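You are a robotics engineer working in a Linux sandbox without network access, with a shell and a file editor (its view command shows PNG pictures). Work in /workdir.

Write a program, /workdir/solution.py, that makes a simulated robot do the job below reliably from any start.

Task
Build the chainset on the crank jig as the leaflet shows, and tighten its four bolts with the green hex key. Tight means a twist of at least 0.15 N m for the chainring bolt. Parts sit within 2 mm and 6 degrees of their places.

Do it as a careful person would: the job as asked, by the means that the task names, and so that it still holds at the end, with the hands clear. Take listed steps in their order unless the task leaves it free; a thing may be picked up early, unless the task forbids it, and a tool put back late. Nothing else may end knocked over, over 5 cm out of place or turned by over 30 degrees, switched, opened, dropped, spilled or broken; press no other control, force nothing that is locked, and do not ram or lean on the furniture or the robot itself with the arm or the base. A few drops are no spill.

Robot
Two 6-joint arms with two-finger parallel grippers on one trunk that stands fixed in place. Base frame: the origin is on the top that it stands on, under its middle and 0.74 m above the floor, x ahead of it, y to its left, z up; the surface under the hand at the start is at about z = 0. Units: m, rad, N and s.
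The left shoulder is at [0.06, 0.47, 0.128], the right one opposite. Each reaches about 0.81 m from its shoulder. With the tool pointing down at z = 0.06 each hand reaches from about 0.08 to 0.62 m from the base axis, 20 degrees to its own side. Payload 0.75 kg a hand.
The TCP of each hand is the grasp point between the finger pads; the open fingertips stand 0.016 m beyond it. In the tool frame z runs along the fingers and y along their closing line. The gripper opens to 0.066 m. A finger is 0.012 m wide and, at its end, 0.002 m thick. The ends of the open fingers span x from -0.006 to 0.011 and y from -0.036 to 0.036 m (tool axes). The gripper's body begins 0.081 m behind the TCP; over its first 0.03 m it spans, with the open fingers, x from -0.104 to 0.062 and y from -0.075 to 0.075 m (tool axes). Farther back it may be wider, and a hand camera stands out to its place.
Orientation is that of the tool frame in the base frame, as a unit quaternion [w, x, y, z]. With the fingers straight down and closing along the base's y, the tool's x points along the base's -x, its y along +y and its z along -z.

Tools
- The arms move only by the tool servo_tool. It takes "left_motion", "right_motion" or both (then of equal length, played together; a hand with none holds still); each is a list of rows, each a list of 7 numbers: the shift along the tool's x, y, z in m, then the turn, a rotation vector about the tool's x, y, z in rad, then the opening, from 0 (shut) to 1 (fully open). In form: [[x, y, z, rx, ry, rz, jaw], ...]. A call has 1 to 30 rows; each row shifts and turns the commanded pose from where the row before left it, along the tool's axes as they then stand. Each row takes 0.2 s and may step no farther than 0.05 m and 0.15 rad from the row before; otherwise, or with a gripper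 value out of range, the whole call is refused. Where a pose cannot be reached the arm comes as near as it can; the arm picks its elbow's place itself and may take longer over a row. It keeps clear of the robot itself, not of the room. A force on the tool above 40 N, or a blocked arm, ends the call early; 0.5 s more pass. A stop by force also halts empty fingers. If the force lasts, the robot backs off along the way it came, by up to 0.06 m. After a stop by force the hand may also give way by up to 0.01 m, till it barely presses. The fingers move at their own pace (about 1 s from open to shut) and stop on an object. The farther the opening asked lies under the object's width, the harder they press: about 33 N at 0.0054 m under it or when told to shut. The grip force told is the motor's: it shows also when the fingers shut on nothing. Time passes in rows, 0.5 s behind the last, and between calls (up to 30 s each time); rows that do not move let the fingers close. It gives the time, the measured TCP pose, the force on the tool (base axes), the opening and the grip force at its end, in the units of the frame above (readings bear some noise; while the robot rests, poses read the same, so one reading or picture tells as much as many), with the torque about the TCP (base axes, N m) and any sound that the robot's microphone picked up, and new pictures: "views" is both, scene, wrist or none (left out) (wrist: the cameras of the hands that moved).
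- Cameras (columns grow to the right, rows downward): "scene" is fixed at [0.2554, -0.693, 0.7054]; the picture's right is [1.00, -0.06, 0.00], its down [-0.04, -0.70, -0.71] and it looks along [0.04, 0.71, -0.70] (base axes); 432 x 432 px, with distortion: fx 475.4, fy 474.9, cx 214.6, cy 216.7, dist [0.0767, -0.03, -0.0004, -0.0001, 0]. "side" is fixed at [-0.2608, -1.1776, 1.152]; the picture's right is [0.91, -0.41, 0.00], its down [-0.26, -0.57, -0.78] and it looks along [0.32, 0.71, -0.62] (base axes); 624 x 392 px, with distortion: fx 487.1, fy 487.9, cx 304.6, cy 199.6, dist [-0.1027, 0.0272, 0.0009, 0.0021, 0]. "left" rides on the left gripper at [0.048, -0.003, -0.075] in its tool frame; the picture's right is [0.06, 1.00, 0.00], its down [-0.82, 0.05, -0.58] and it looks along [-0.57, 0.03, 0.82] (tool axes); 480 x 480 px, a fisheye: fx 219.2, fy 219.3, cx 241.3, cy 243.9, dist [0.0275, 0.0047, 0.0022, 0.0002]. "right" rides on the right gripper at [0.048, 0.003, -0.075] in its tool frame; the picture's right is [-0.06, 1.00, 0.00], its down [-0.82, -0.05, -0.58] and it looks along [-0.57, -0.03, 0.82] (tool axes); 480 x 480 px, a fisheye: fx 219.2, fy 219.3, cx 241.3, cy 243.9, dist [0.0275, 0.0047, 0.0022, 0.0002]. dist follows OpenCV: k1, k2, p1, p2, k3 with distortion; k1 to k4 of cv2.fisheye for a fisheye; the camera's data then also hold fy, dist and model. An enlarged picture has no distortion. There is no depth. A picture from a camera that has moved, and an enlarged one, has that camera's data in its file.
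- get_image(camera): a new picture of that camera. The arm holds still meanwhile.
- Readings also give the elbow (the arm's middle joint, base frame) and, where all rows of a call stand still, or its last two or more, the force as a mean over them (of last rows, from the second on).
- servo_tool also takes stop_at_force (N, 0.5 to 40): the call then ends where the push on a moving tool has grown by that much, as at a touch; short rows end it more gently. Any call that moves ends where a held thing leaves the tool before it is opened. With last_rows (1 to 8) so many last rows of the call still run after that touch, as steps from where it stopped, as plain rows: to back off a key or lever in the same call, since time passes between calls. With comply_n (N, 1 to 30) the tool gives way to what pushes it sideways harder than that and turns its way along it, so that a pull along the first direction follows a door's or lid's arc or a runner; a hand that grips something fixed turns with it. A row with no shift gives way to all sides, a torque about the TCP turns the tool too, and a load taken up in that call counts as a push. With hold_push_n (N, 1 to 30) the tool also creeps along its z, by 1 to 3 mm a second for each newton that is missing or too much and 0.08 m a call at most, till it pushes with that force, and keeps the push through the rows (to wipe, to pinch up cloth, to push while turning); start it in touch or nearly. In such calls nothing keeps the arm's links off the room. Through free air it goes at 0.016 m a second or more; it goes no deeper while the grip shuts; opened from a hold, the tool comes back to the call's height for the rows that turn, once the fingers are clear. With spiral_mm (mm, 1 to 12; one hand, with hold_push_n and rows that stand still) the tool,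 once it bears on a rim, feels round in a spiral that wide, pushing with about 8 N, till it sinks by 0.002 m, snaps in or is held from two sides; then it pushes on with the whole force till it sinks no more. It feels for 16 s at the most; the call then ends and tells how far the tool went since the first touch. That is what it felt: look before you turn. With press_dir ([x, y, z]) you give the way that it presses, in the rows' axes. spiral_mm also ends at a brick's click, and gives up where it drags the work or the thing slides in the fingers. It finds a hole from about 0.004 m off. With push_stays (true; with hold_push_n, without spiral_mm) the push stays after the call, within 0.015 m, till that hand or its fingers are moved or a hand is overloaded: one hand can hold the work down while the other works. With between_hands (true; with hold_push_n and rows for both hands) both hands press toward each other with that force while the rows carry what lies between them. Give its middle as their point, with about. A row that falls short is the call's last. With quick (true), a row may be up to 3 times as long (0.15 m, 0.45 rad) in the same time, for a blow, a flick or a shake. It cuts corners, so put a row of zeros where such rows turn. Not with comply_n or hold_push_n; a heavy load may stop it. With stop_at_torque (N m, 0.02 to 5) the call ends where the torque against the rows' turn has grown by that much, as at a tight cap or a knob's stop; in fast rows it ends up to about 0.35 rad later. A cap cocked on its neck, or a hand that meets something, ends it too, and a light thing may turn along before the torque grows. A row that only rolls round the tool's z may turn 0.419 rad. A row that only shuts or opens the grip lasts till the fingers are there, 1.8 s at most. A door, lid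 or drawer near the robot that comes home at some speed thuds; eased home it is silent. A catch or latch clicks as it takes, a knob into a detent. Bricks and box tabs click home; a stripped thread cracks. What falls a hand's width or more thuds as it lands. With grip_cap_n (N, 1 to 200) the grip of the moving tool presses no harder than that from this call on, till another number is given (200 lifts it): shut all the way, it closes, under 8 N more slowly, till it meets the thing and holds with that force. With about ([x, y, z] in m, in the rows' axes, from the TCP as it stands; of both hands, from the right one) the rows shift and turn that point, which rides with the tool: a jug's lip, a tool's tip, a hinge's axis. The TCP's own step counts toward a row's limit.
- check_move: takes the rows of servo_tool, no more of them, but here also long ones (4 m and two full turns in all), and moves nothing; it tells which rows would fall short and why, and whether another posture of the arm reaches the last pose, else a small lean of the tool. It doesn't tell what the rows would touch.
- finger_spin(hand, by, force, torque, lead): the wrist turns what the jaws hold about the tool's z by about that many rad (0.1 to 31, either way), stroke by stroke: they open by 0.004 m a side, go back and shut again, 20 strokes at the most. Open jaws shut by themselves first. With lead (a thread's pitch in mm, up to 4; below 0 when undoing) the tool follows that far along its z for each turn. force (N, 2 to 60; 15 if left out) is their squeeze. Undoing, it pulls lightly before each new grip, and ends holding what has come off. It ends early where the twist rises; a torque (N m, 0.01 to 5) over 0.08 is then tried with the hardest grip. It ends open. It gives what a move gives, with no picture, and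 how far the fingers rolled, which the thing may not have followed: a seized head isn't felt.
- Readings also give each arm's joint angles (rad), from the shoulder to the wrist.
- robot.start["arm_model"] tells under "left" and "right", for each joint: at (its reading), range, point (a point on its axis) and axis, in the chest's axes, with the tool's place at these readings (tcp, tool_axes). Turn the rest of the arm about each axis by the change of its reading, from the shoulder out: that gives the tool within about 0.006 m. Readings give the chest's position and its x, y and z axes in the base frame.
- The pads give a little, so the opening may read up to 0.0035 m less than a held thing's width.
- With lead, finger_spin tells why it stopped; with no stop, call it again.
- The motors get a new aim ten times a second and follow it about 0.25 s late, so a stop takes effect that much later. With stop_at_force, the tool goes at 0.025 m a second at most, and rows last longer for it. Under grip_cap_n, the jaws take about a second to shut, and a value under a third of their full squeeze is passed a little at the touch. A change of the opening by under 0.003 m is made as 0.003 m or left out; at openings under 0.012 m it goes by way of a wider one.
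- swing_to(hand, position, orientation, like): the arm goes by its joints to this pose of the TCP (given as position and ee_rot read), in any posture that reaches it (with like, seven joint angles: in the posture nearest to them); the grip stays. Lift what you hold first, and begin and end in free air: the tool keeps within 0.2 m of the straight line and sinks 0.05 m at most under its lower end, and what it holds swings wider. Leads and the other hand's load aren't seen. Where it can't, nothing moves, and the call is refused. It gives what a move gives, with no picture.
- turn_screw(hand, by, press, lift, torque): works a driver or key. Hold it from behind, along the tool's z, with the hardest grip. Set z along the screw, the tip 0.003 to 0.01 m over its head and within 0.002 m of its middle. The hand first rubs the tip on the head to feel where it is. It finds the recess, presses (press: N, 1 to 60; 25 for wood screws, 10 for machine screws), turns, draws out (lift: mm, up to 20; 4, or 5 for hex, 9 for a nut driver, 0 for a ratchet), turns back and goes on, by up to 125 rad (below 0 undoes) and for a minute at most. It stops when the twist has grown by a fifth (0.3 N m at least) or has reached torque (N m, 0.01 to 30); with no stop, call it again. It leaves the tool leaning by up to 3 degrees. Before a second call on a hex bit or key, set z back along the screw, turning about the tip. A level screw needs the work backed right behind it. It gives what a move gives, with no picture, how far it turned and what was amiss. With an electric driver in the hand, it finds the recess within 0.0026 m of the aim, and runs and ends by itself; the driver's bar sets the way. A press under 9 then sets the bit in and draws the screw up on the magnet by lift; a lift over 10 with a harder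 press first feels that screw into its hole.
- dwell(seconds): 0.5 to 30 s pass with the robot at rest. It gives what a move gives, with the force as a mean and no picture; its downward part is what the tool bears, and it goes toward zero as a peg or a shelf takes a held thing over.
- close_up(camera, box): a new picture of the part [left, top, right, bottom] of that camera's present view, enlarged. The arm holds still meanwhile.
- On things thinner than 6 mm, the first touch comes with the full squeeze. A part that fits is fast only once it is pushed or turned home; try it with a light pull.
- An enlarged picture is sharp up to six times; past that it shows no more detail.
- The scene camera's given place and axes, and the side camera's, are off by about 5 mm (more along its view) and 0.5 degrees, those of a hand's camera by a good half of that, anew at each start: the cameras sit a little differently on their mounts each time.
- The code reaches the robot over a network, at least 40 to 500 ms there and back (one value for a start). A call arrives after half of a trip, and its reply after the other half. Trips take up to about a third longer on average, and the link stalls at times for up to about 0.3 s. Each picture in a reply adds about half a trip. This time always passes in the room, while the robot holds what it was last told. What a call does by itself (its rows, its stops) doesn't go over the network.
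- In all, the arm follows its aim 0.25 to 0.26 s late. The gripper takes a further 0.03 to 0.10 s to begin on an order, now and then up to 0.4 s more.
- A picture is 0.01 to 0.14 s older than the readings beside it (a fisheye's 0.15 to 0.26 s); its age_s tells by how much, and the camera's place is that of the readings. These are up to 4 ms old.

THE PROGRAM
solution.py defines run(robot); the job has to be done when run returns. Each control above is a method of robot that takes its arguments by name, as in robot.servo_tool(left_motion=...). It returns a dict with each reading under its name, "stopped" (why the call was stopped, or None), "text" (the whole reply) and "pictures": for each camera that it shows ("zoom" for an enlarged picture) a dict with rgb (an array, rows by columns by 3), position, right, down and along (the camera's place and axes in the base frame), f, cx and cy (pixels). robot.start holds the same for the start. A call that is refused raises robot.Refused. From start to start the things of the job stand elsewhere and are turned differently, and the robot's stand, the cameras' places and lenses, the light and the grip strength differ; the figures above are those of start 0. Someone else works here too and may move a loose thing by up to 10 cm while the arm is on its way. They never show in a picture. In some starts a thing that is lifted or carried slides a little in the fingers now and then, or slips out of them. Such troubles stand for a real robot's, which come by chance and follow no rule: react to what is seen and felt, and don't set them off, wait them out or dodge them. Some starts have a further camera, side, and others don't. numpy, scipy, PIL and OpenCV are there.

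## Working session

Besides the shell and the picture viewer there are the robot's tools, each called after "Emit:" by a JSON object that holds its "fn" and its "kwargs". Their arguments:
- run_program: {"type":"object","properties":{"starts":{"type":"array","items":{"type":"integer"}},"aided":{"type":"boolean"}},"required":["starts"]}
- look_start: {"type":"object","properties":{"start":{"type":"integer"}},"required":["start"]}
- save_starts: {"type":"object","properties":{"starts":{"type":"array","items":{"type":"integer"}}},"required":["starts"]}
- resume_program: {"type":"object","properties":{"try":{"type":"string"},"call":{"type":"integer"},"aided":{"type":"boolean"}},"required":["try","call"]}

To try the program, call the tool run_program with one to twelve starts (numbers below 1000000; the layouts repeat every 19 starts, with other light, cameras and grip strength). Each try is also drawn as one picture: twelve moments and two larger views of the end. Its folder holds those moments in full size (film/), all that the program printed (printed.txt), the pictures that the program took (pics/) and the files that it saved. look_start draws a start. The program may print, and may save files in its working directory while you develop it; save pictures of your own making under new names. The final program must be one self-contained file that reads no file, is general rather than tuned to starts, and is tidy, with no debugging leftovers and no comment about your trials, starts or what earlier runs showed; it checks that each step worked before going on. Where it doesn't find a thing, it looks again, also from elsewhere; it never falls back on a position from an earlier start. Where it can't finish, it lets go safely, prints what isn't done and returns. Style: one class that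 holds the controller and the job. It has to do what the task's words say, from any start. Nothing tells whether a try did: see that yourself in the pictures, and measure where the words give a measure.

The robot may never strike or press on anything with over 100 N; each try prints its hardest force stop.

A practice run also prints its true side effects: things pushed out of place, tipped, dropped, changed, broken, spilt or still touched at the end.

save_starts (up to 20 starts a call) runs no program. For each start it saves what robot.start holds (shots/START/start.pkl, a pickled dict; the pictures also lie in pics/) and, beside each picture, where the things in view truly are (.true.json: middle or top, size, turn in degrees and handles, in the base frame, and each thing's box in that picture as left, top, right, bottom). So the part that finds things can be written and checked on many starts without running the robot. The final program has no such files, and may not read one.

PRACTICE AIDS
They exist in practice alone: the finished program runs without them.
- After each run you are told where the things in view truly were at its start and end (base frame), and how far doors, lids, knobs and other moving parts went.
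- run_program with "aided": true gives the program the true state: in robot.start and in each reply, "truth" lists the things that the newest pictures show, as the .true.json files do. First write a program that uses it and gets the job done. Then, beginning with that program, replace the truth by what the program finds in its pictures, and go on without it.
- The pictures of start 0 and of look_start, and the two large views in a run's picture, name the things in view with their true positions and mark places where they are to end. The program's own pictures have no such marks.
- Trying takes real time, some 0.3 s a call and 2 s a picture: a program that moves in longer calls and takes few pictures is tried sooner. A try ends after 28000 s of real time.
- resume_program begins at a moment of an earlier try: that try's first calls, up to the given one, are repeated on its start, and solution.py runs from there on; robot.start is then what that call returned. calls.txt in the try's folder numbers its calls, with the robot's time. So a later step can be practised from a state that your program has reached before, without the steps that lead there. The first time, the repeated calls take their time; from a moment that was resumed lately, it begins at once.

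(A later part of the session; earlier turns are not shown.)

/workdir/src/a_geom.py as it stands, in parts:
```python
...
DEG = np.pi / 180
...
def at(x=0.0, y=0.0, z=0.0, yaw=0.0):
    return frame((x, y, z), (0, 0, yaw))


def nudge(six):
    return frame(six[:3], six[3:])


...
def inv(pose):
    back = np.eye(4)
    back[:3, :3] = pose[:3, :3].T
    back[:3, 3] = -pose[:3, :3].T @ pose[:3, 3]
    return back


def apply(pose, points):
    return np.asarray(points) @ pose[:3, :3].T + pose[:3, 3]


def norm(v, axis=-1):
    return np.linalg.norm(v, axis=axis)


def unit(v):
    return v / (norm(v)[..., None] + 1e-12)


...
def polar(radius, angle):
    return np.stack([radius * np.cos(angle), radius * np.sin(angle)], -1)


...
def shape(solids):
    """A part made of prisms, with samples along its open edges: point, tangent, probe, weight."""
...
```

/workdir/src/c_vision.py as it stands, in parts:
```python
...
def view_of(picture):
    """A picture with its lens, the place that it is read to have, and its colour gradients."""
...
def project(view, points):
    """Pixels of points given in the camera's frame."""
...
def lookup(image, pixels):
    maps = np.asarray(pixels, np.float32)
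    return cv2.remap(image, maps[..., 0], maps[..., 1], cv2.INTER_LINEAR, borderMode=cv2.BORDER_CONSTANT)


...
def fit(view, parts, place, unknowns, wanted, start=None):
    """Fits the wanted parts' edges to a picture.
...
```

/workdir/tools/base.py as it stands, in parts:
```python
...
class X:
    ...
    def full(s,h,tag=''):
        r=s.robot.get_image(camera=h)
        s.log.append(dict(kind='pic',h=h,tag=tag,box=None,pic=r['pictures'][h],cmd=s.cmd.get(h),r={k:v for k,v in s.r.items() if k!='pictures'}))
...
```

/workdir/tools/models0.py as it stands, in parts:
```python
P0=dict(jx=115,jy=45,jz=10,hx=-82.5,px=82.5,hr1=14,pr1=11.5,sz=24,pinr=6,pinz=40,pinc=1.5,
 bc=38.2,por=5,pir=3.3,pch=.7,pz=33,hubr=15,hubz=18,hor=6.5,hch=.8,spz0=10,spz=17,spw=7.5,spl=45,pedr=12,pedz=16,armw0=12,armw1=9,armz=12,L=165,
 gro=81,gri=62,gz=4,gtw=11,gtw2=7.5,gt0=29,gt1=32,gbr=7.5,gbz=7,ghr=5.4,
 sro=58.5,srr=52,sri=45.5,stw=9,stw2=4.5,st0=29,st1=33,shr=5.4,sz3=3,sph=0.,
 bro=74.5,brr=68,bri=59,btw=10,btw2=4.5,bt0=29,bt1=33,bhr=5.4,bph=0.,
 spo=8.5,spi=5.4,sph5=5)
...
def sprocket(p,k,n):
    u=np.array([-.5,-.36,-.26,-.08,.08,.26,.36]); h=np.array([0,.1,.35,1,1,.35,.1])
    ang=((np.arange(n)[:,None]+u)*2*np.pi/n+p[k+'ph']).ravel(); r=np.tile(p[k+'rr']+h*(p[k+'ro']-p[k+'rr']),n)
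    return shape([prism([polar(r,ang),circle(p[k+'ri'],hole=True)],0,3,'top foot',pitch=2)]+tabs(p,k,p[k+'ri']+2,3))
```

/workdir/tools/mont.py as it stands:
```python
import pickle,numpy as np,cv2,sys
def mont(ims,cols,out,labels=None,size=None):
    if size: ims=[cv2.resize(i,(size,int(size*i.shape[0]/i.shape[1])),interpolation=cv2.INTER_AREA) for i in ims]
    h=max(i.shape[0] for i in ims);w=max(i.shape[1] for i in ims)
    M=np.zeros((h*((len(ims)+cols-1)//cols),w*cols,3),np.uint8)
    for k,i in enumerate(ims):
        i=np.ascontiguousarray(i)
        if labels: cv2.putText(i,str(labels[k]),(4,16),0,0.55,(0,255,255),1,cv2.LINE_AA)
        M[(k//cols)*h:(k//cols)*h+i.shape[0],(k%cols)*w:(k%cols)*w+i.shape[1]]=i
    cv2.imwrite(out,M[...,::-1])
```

View /workdir/pics/m.png

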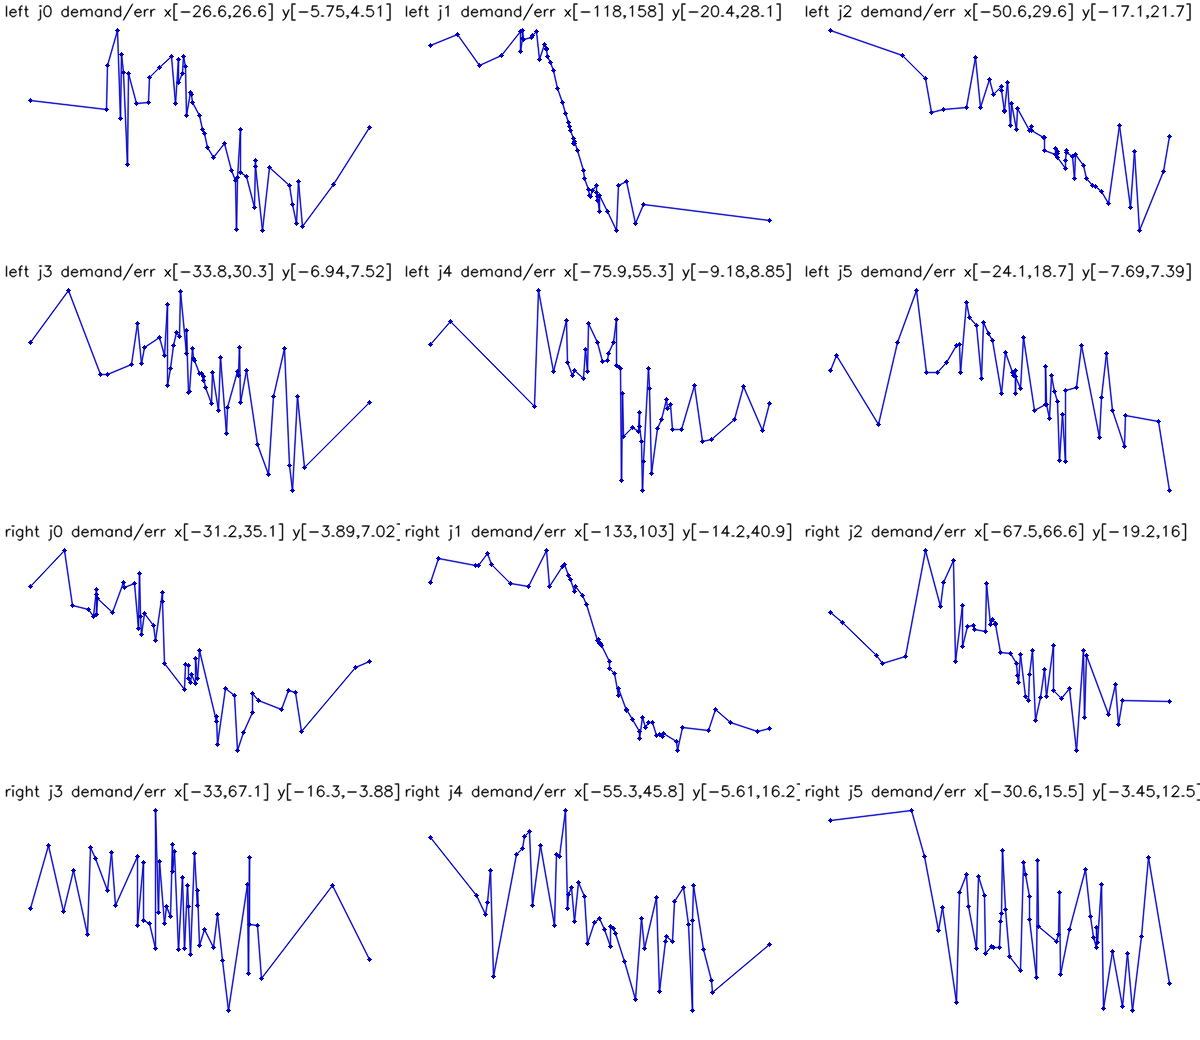

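```bash
cd /workdir
cat > tools/views0.py <<'E'
def load_views():
    out=[]
    for run in('004','005'):
        for l in pickle.load(open(f'/workdir/runs/{run}_start0/log.pkl','rb')):
            if l['kind']=='pic' and not l['tag'].startswith('hy'): out.append(l)
    return out
if not os.path.exists('/workdir/pics/views0.pkl'): pickle.dump(load_views(),open('/workdir/pics/views0.pkl','wb'))
V0=pickle.load(open('/workdir/pics/views0.pkl','rb'))
B0=at(359,36,0,-84*DEG)
E
python3 - <<'E'
exec(open('/workdir/tools/dev.py').read()); exec(open('/workdir/tools/models0.py').read()); exec(open('/workdir/tools/views0.py').read())
print([(i,l['tag']) for i,l in enumerate(V0) if l['box']])
ims=[]
for tag,k,n,T,ro in(('small','s',28,at(-225,-95,24),58.5),('big','b',36,at(225,75,24),74.5)):
    l=[l for l in V0 if l['tag']==tag and l['box'] and l['h']!='scene'][0]
    v=view_of(l['pic']); sd=np.r_[[6,6,6],[.04]*3]; part=sprocket(P0,k,n)
    place=lambda x:[inv(v.read@nudge(x*sd))@B0@T]; r=fit(v,[part],place,6,[0]); Pc=place(r.x)[0]
    a=np.linspace(0,2*np.pi,1440,endpoint=False); rr=np.arange(ro-12,ro+3,.125)
    pts=np.dstack([polar(rr[:,None],a[None]),np.full((len(rr),len(a)),3.)])
    im=lookup(v.rgb,project(v,apply(Pc,pts))); ims.append(im)
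    s=im[np.argmin(abs(rr-(ro-3)))].astype(float); s=s[:,0]-s[:,2]; F=np.fft.rfft(-s); m=20+np.argmax(abs(F[20:50])); print(tag,m,-np.angle(F[m])/m/DEG,360/m)
mont(ims,1,'pics/m.png')
sel=[l for l in V0 if l['tag'] in('finger','lfinger')]
mont([l['pic']['rgb'] if l['tag']=='lfinger' else np.clip(l['pic']['rgb']*2.,0,255).astype(np.uint8) for l in sel],4,'pics/m2.png',size=440)
E
```

```text
[(0, 'jig'), (1, 'hubpin'), (2, 'crank'), (3, 'guard'), (4, 'small'), (6, 'small'), (8, 'guard'), (10, 'crankhub'), (12, 'crankhub2'), (13, 'crankhub2'), (15, 'crank'), (17, 'jig'), (19, 'hubpin'), (21, 'big'), (23, 'pedal'), (25, 'pedalpin'), (27, 'spacers'), (29, 'spacer'), (31, 'bolt'), (33, 'key'), (35, 'key'), (36, 'small'), (37, 'small'), (38, 'small'), (39, 'small'), (40, 'small'), (41, 'guard'), (42, 'guard'), (43, 'guard'), (44, 'guard'), (45, 'guard'), (46, 'crankhub'), (47, 'crankhub'), (48, 'crankhub'), (49, 'crankhub'), (50, 'crankhub'), (51, 'crankhub'), (52, 'crank'), (53, 'crank'), (54, 'crank'), (55, 'jig'), (56, 'jig'), (57, 'jig'), (58, 'jig'), (59, 'jig'), (60, 'hubpin'), (61, 'hubpin'), (62, 'hubpin'), (63, 'hubpin'), (64, 'finger'), (66, 'finger'), (68, 'finger'), (70, 'finger'), (72, 'finger'), (74, 'big'), (75, 'big'), (76, 'big'), (77, 'big'), (78, 'big'), (79, 'big'), (80, 'pedal'), (81, 'pedal'), (82, 'pedal'), (83, 'pedal'), (84, 'pedalpin'), (85, 'pedalpin'), (86, 'pedalpin'), (87, 'pedalpin'), (88, 'spacers'), (89, 'spacers'), (90, 'spacers'), (91, 'spacers'), (92, 'spacers'), (93, 'spacers'), (94, 'key'), (95, 'key'), (96, 'key'), (97, 'key'), (98, 'key'), (99, 'key'), (100, 'lfinger'), (101, 'lfinger'), (102, 'lfinger'), (103, 'lfinger'), (104, 'lfinger'), (105, 'lfinger')]
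small 28 -6.385794934144162 12.857142857142858
big 36 4.9580710569837345 10.0
```

View /workdir/pics/m.png

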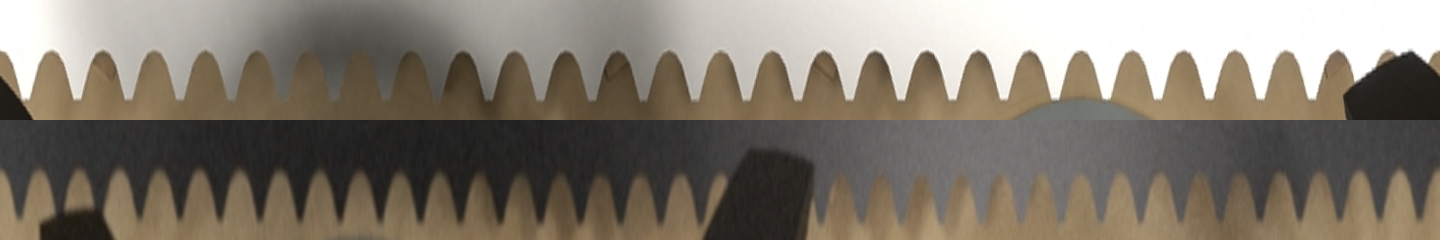

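View /workdir/pics/m2.png

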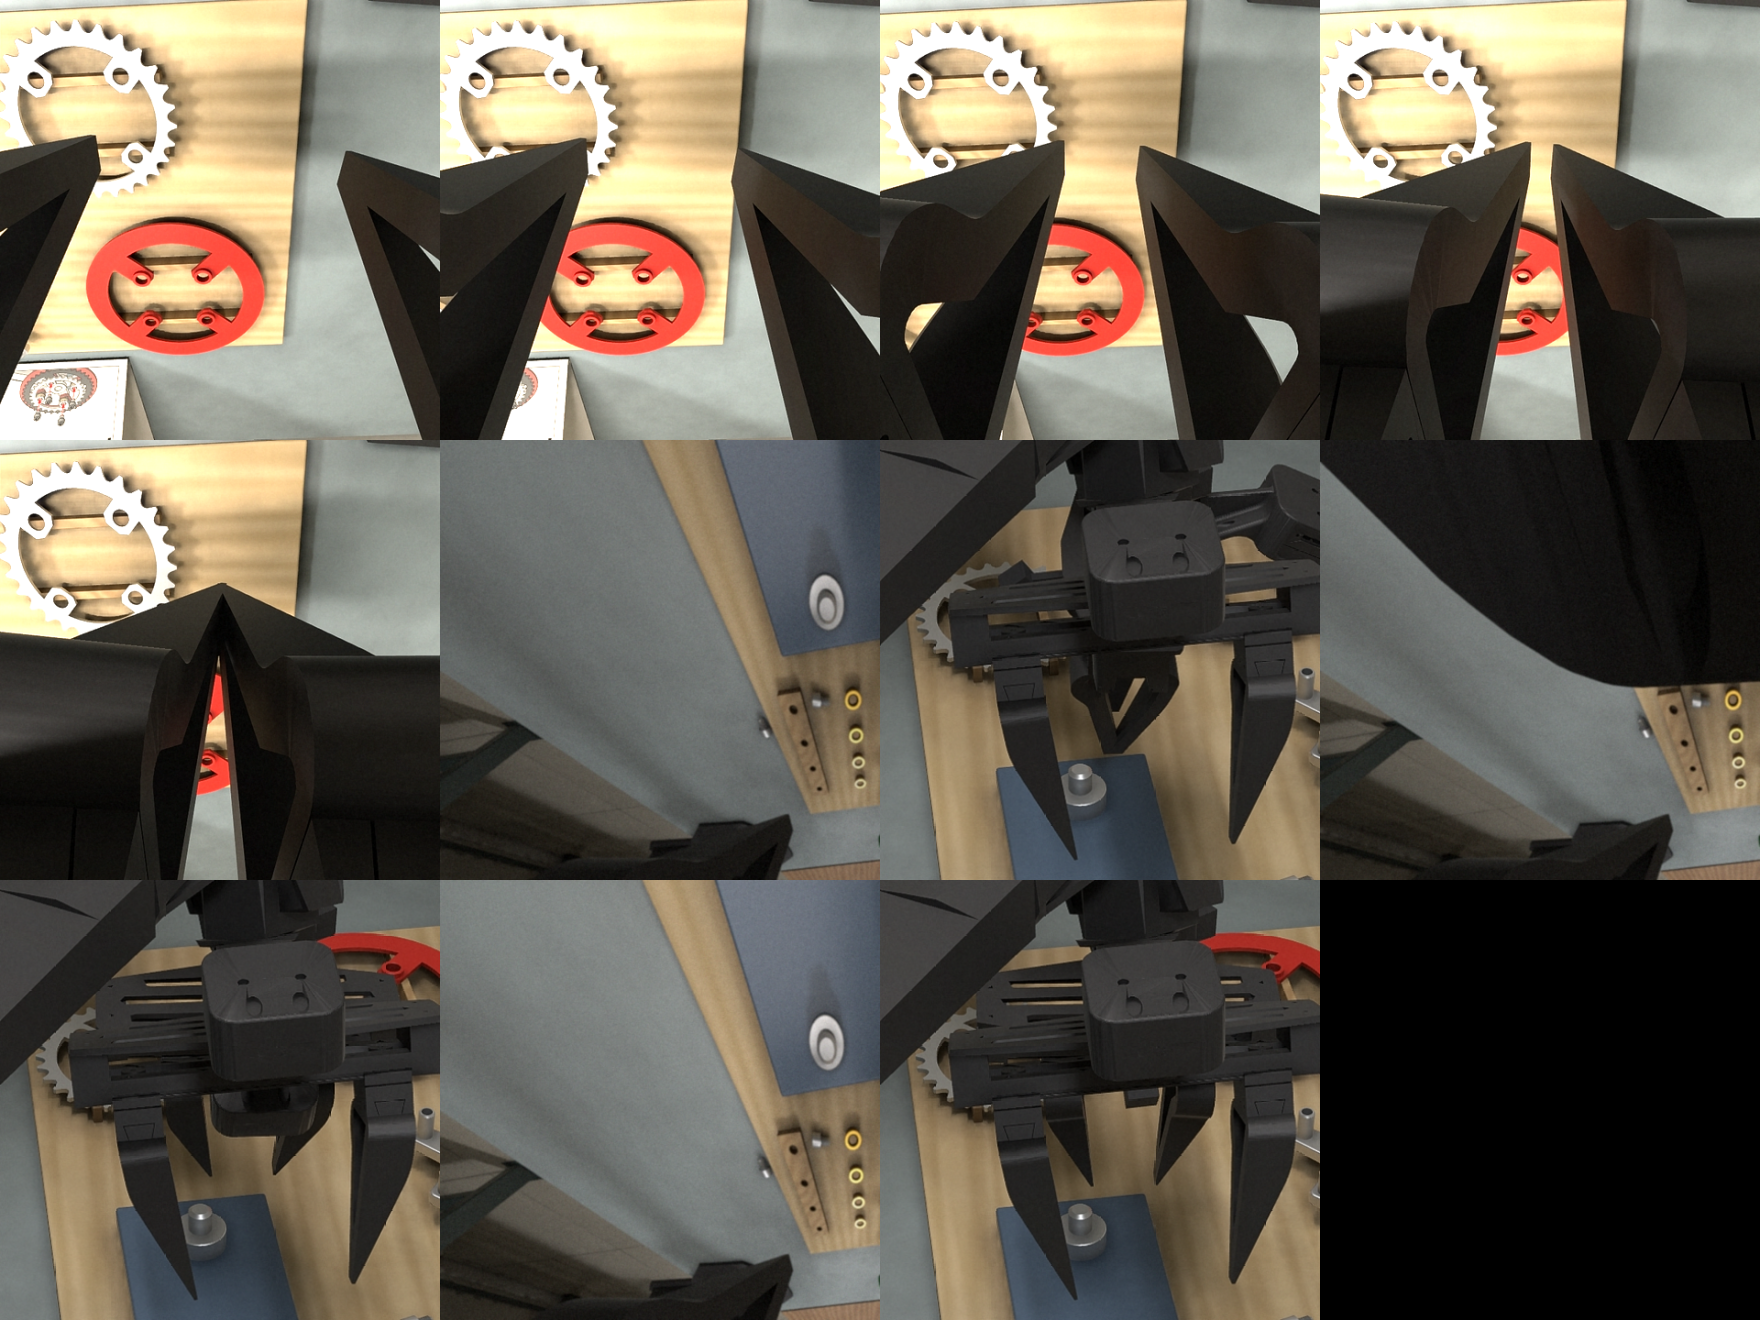

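```bash
cd /workdir && cat >> tools/dev.py <<'E'
def grid(im,scale=2,step=40,gain=1):
    im=cv2.resize(np.clip(255*(im/255.)**(1/gain),0,255).astype(np.uint8),None,fx=scale,fy=scale,interpolation=cv2.INTER_CUBIC)
    for x in range(0,im.shape[1]//scale,step):
        for y in range(0,im.shape[0]//scale,step):
            cv2.drawMarker(im,(int((x+.5)*scale),int((y+.5)*scale)),(0,255,0),cv2.MARKER_CROSS,5,1)
        cv2.putText(im,str(x),(x*scale,12),0,.4,(255,0,0),1,cv2.LINE_AA)
    for y in range(0,im.shape[0]//scale,step): cv2.putText(im,str(y),(0,y*scale+4),0,.4,(255,0,0),1,cv2.LINE_AA)
    return im
E
python3 - <<'E'
exec(open('/workdir/tools/dev.py').read()); exec(open('/workdir/tools/views0.py').read())
for i in (64,66,68,70,72): print(i,V0[i]['r']['left_opening'],V0[i]['pic']['f'],V0[i]['pic']['cx'],V0[i]['pic']['cy'])
mont([grid(V0[i]['pic']['rgb'],gain=2) for i in(66,68,65,69)],2,'pics/m.png',size=860)
E
```

```text
64 0.066 401.0 243.1 249.9
66 0.04 401.0 243.1 249.9
68 0.0201 401.0 243.1 249.9
70 0.0059 401.0 243.1 249.9
72 0.0 401.0 243.1 249.9
```

View /workdir/pics/m.png

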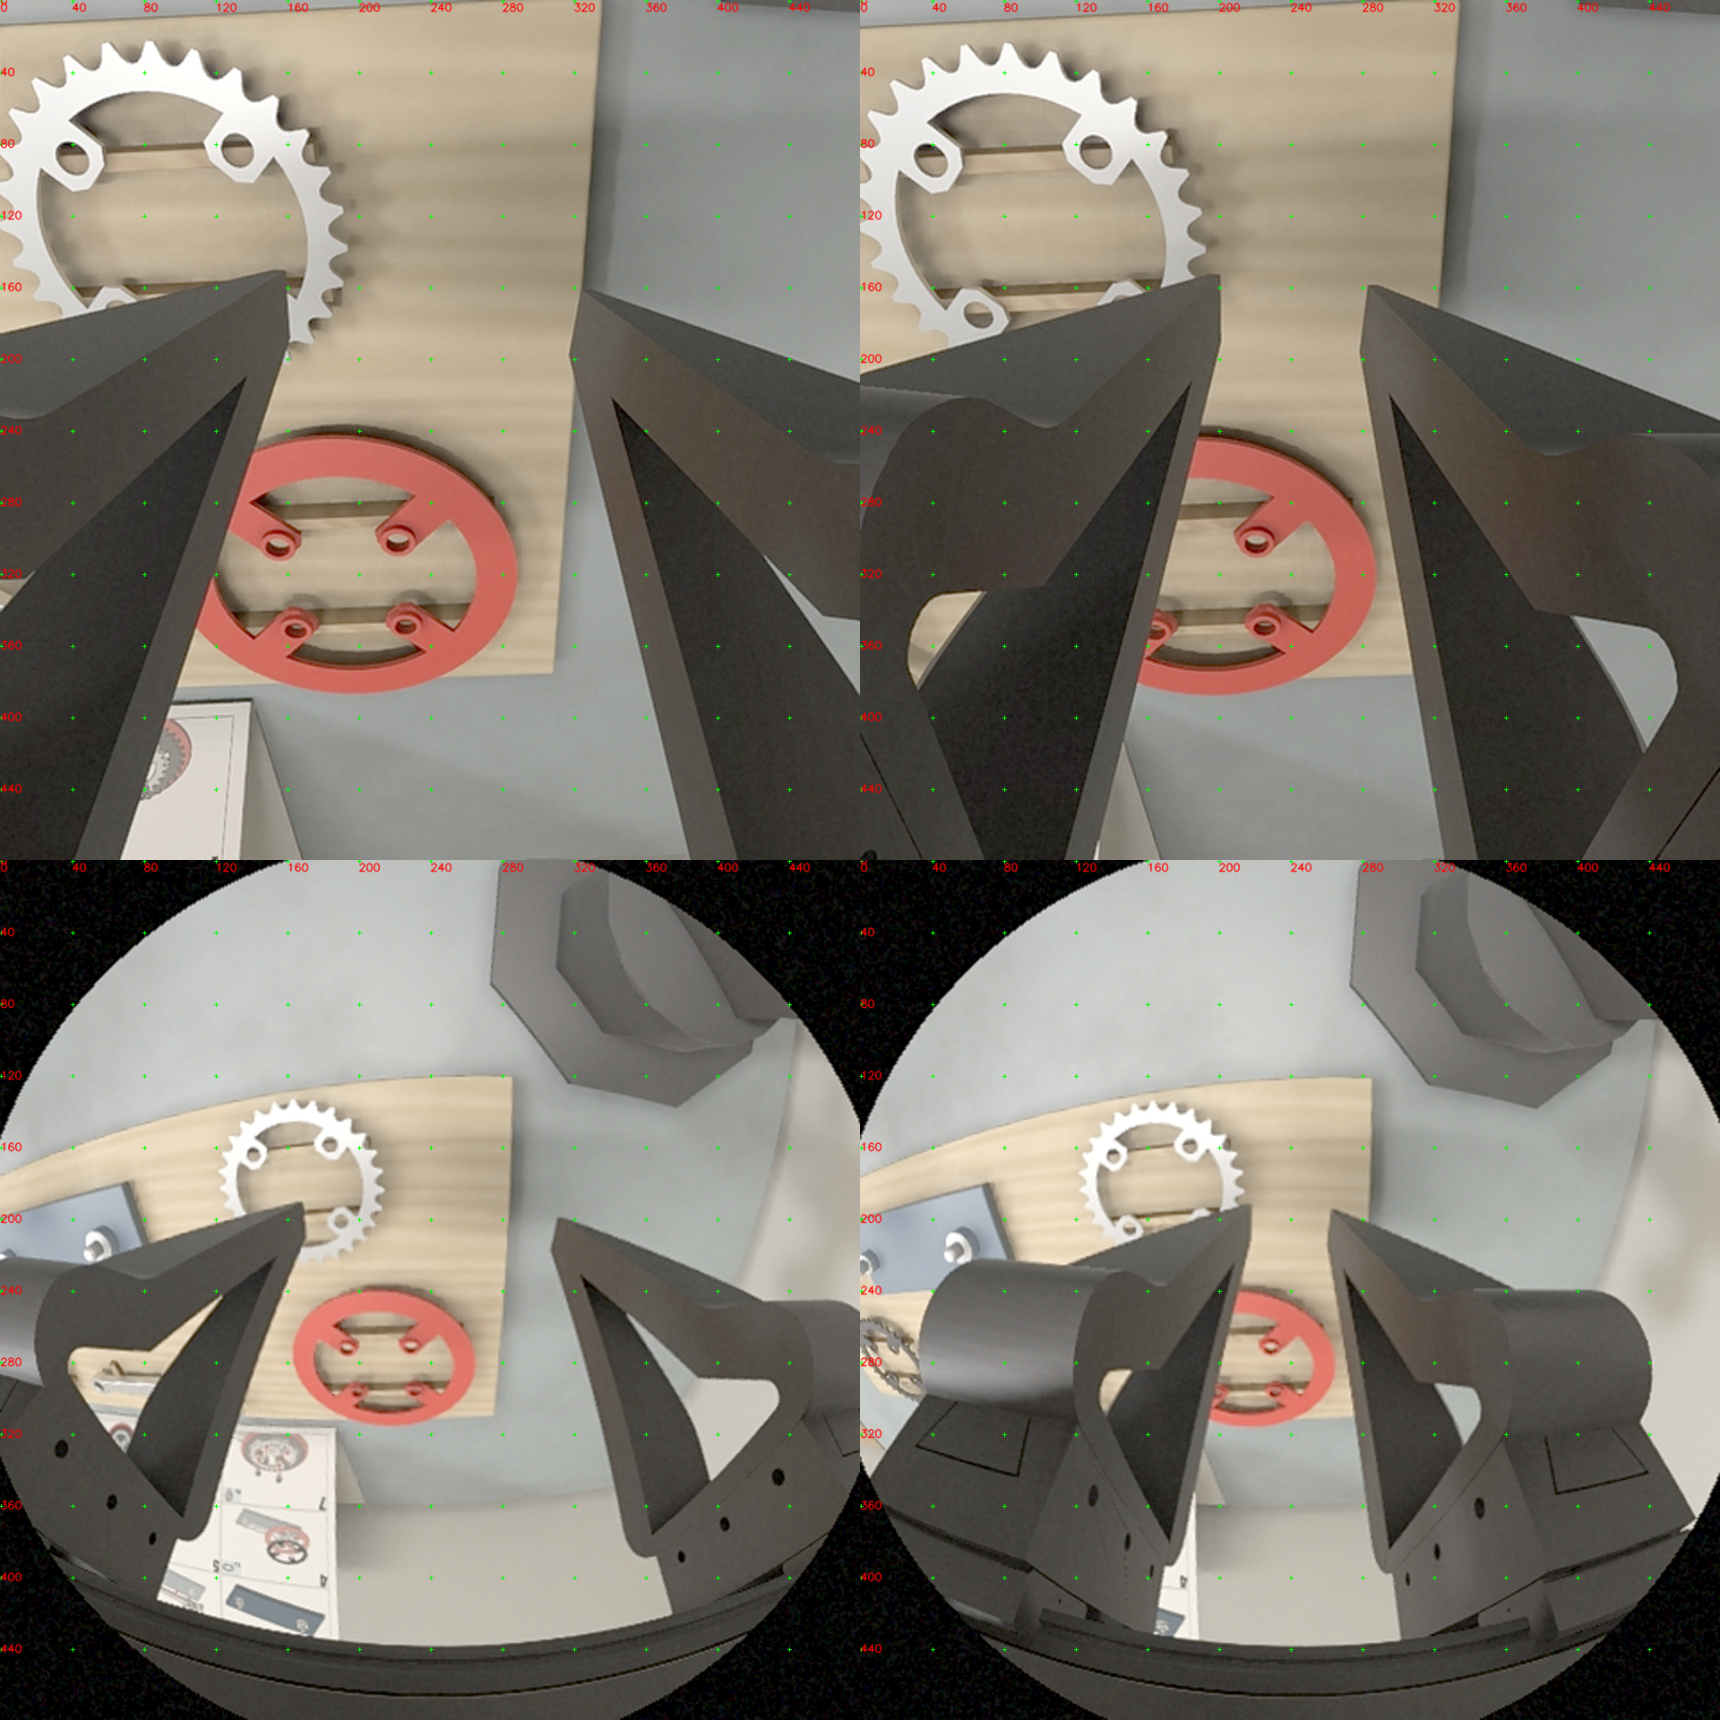

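```bash
cd /workdir && cat >> tools/dev.py <<'E'
def rays(view,px):
    px=np.atleast_2d(np.array(px,float)); f=(px-view.centre)/view.f
    if view.lens=='fisheye':
        b=norm(f); a=b.copy()
        for _ in range(6): a=b/np.polyval([*view.dist[3::-1],1],a**2)
        return np.c_[f/b[:,None]*np.sin(a)[:,None],np.cos(a)]
    return unit(np.c_[f,np.ones(len(f))])
def tri(origins,dirs):
    A=sum(np.eye(3)-np.outer(d,d) for d in dirs); b=sum((np.eye(3)-np.outer(d,d))@o for o,d in zip(origins,dirs)); return np.linalg.solve(A,b)
MOUNT={'left':nudge(np.array([47.8,-2.8,-75.2,-.49,-.4615,1.4595])),'right':nudge(np.array([47.9,3.5,-75.8,-.469,-.4978,1.5745]))}
E
python3 - <<'E'
exec(open('/workdir/tools/dev.py').read()); exec(open('/workdir/tools/views0.py').read())
M=MOUNT['left'].copy()
def T(obs):
    O=[];D=[]
    for i,side,x,y in obs:
        v=view_of(V0[i]['pic']); o=V0[i]['r']['left_opening']*1000
        d=M[:3,:3]@rays(v,[[(x%860)/1.7917-.2,(y%860)/1.7917-.2]])[0]; p=M[:3,3].copy(); m=np.array([1,side,1]); O.append(p*m-[0,o/2,0]); D.append(d*m)
    return tri(O,D)
A=[(66,-1,285,272),(66,1,581,292),(68,-1,1220,276),(68,1,1368,285)]
M[1,3]+=1.0
print('A',T(A),T(A[::2]),T(A[1::2]))
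print('B',T([(66,-1,290,340),(66,1,569,355),(68,-1,1221,343),(68,1,1360,351)]))
print('C',T([(66,-1,246,377),(66,1,611,397),(68,-1,1191,381),(68,1,1390,393)]))
print('D',T([(68,-1,1044,586),(68,1,1535,609),(65,-1,151,1350),(65,1,700,1378)]))
print('E',T([(68,-1,1052,428),(68,1,1548,456),(65,-1,145,1279),(65,1,712,1308)]))
print('bulge',T([(69,-1,1120,1272),(69,1,1478,1290),(65,-1,80,1265),(65,1,775,1300)]))
print('window low',T([(69,-1,1171,1538),(69,1,1391,1547),(65,-1,184,1518),(65,1,652,1534)]))
print('far low',T([(69,-1,1168,1566),(69,1,1388,1574),(65,-1,190,1540),(65,1,640,1557)]))
print('dovetail',T([(69,-1,1018,1476),(69,1,1557,1494)]),T([(69,-1,917,1446),(69,1,1648,1472)]),T([(69,-1,1030,1415),(69,1,1546,1438)]))
for n,px,y in (('bulge outer',[(985,1260),(921,1330),(940,1385)],20),):
    v=view_of(V0[69]['pic'])
    for x_,y_ in px:
        d=M[:3,:3]@rays(v,[[(x_%860)/1.79,(y_%860)/1.79]])[0]; t=(-10-y-M[1,3])/d[1]; print(n,M[:3,3]+t*d)
E
```

```text
A [11.31 -0.33 15.15] [10.93 -0.32 16.41] [10.7   0.06 16.34]
B [ 1.76 -0.44 14.82]
C [ 4.86  1.69 -1.46]
D [ 13.28   5.85 -42.64]
E [ 22.72   5.27 -38.69]
bulge [ 29.92   6.27 -46.95]
window low [-14.88   7.43 -54.19]
far low [-23.06   9.02 -56.19]
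dovetail [ 21.57  11.43 -63.79] [ 22.23  22.85 -64.07] [ 21.44  13.2  -57.84]
bulge outer [ 31.65 -30.   -48.63]
bulge outer [ 31.2  -30.   -58.59]
bulge outer [ 26.19 -30.   -59.77]
```

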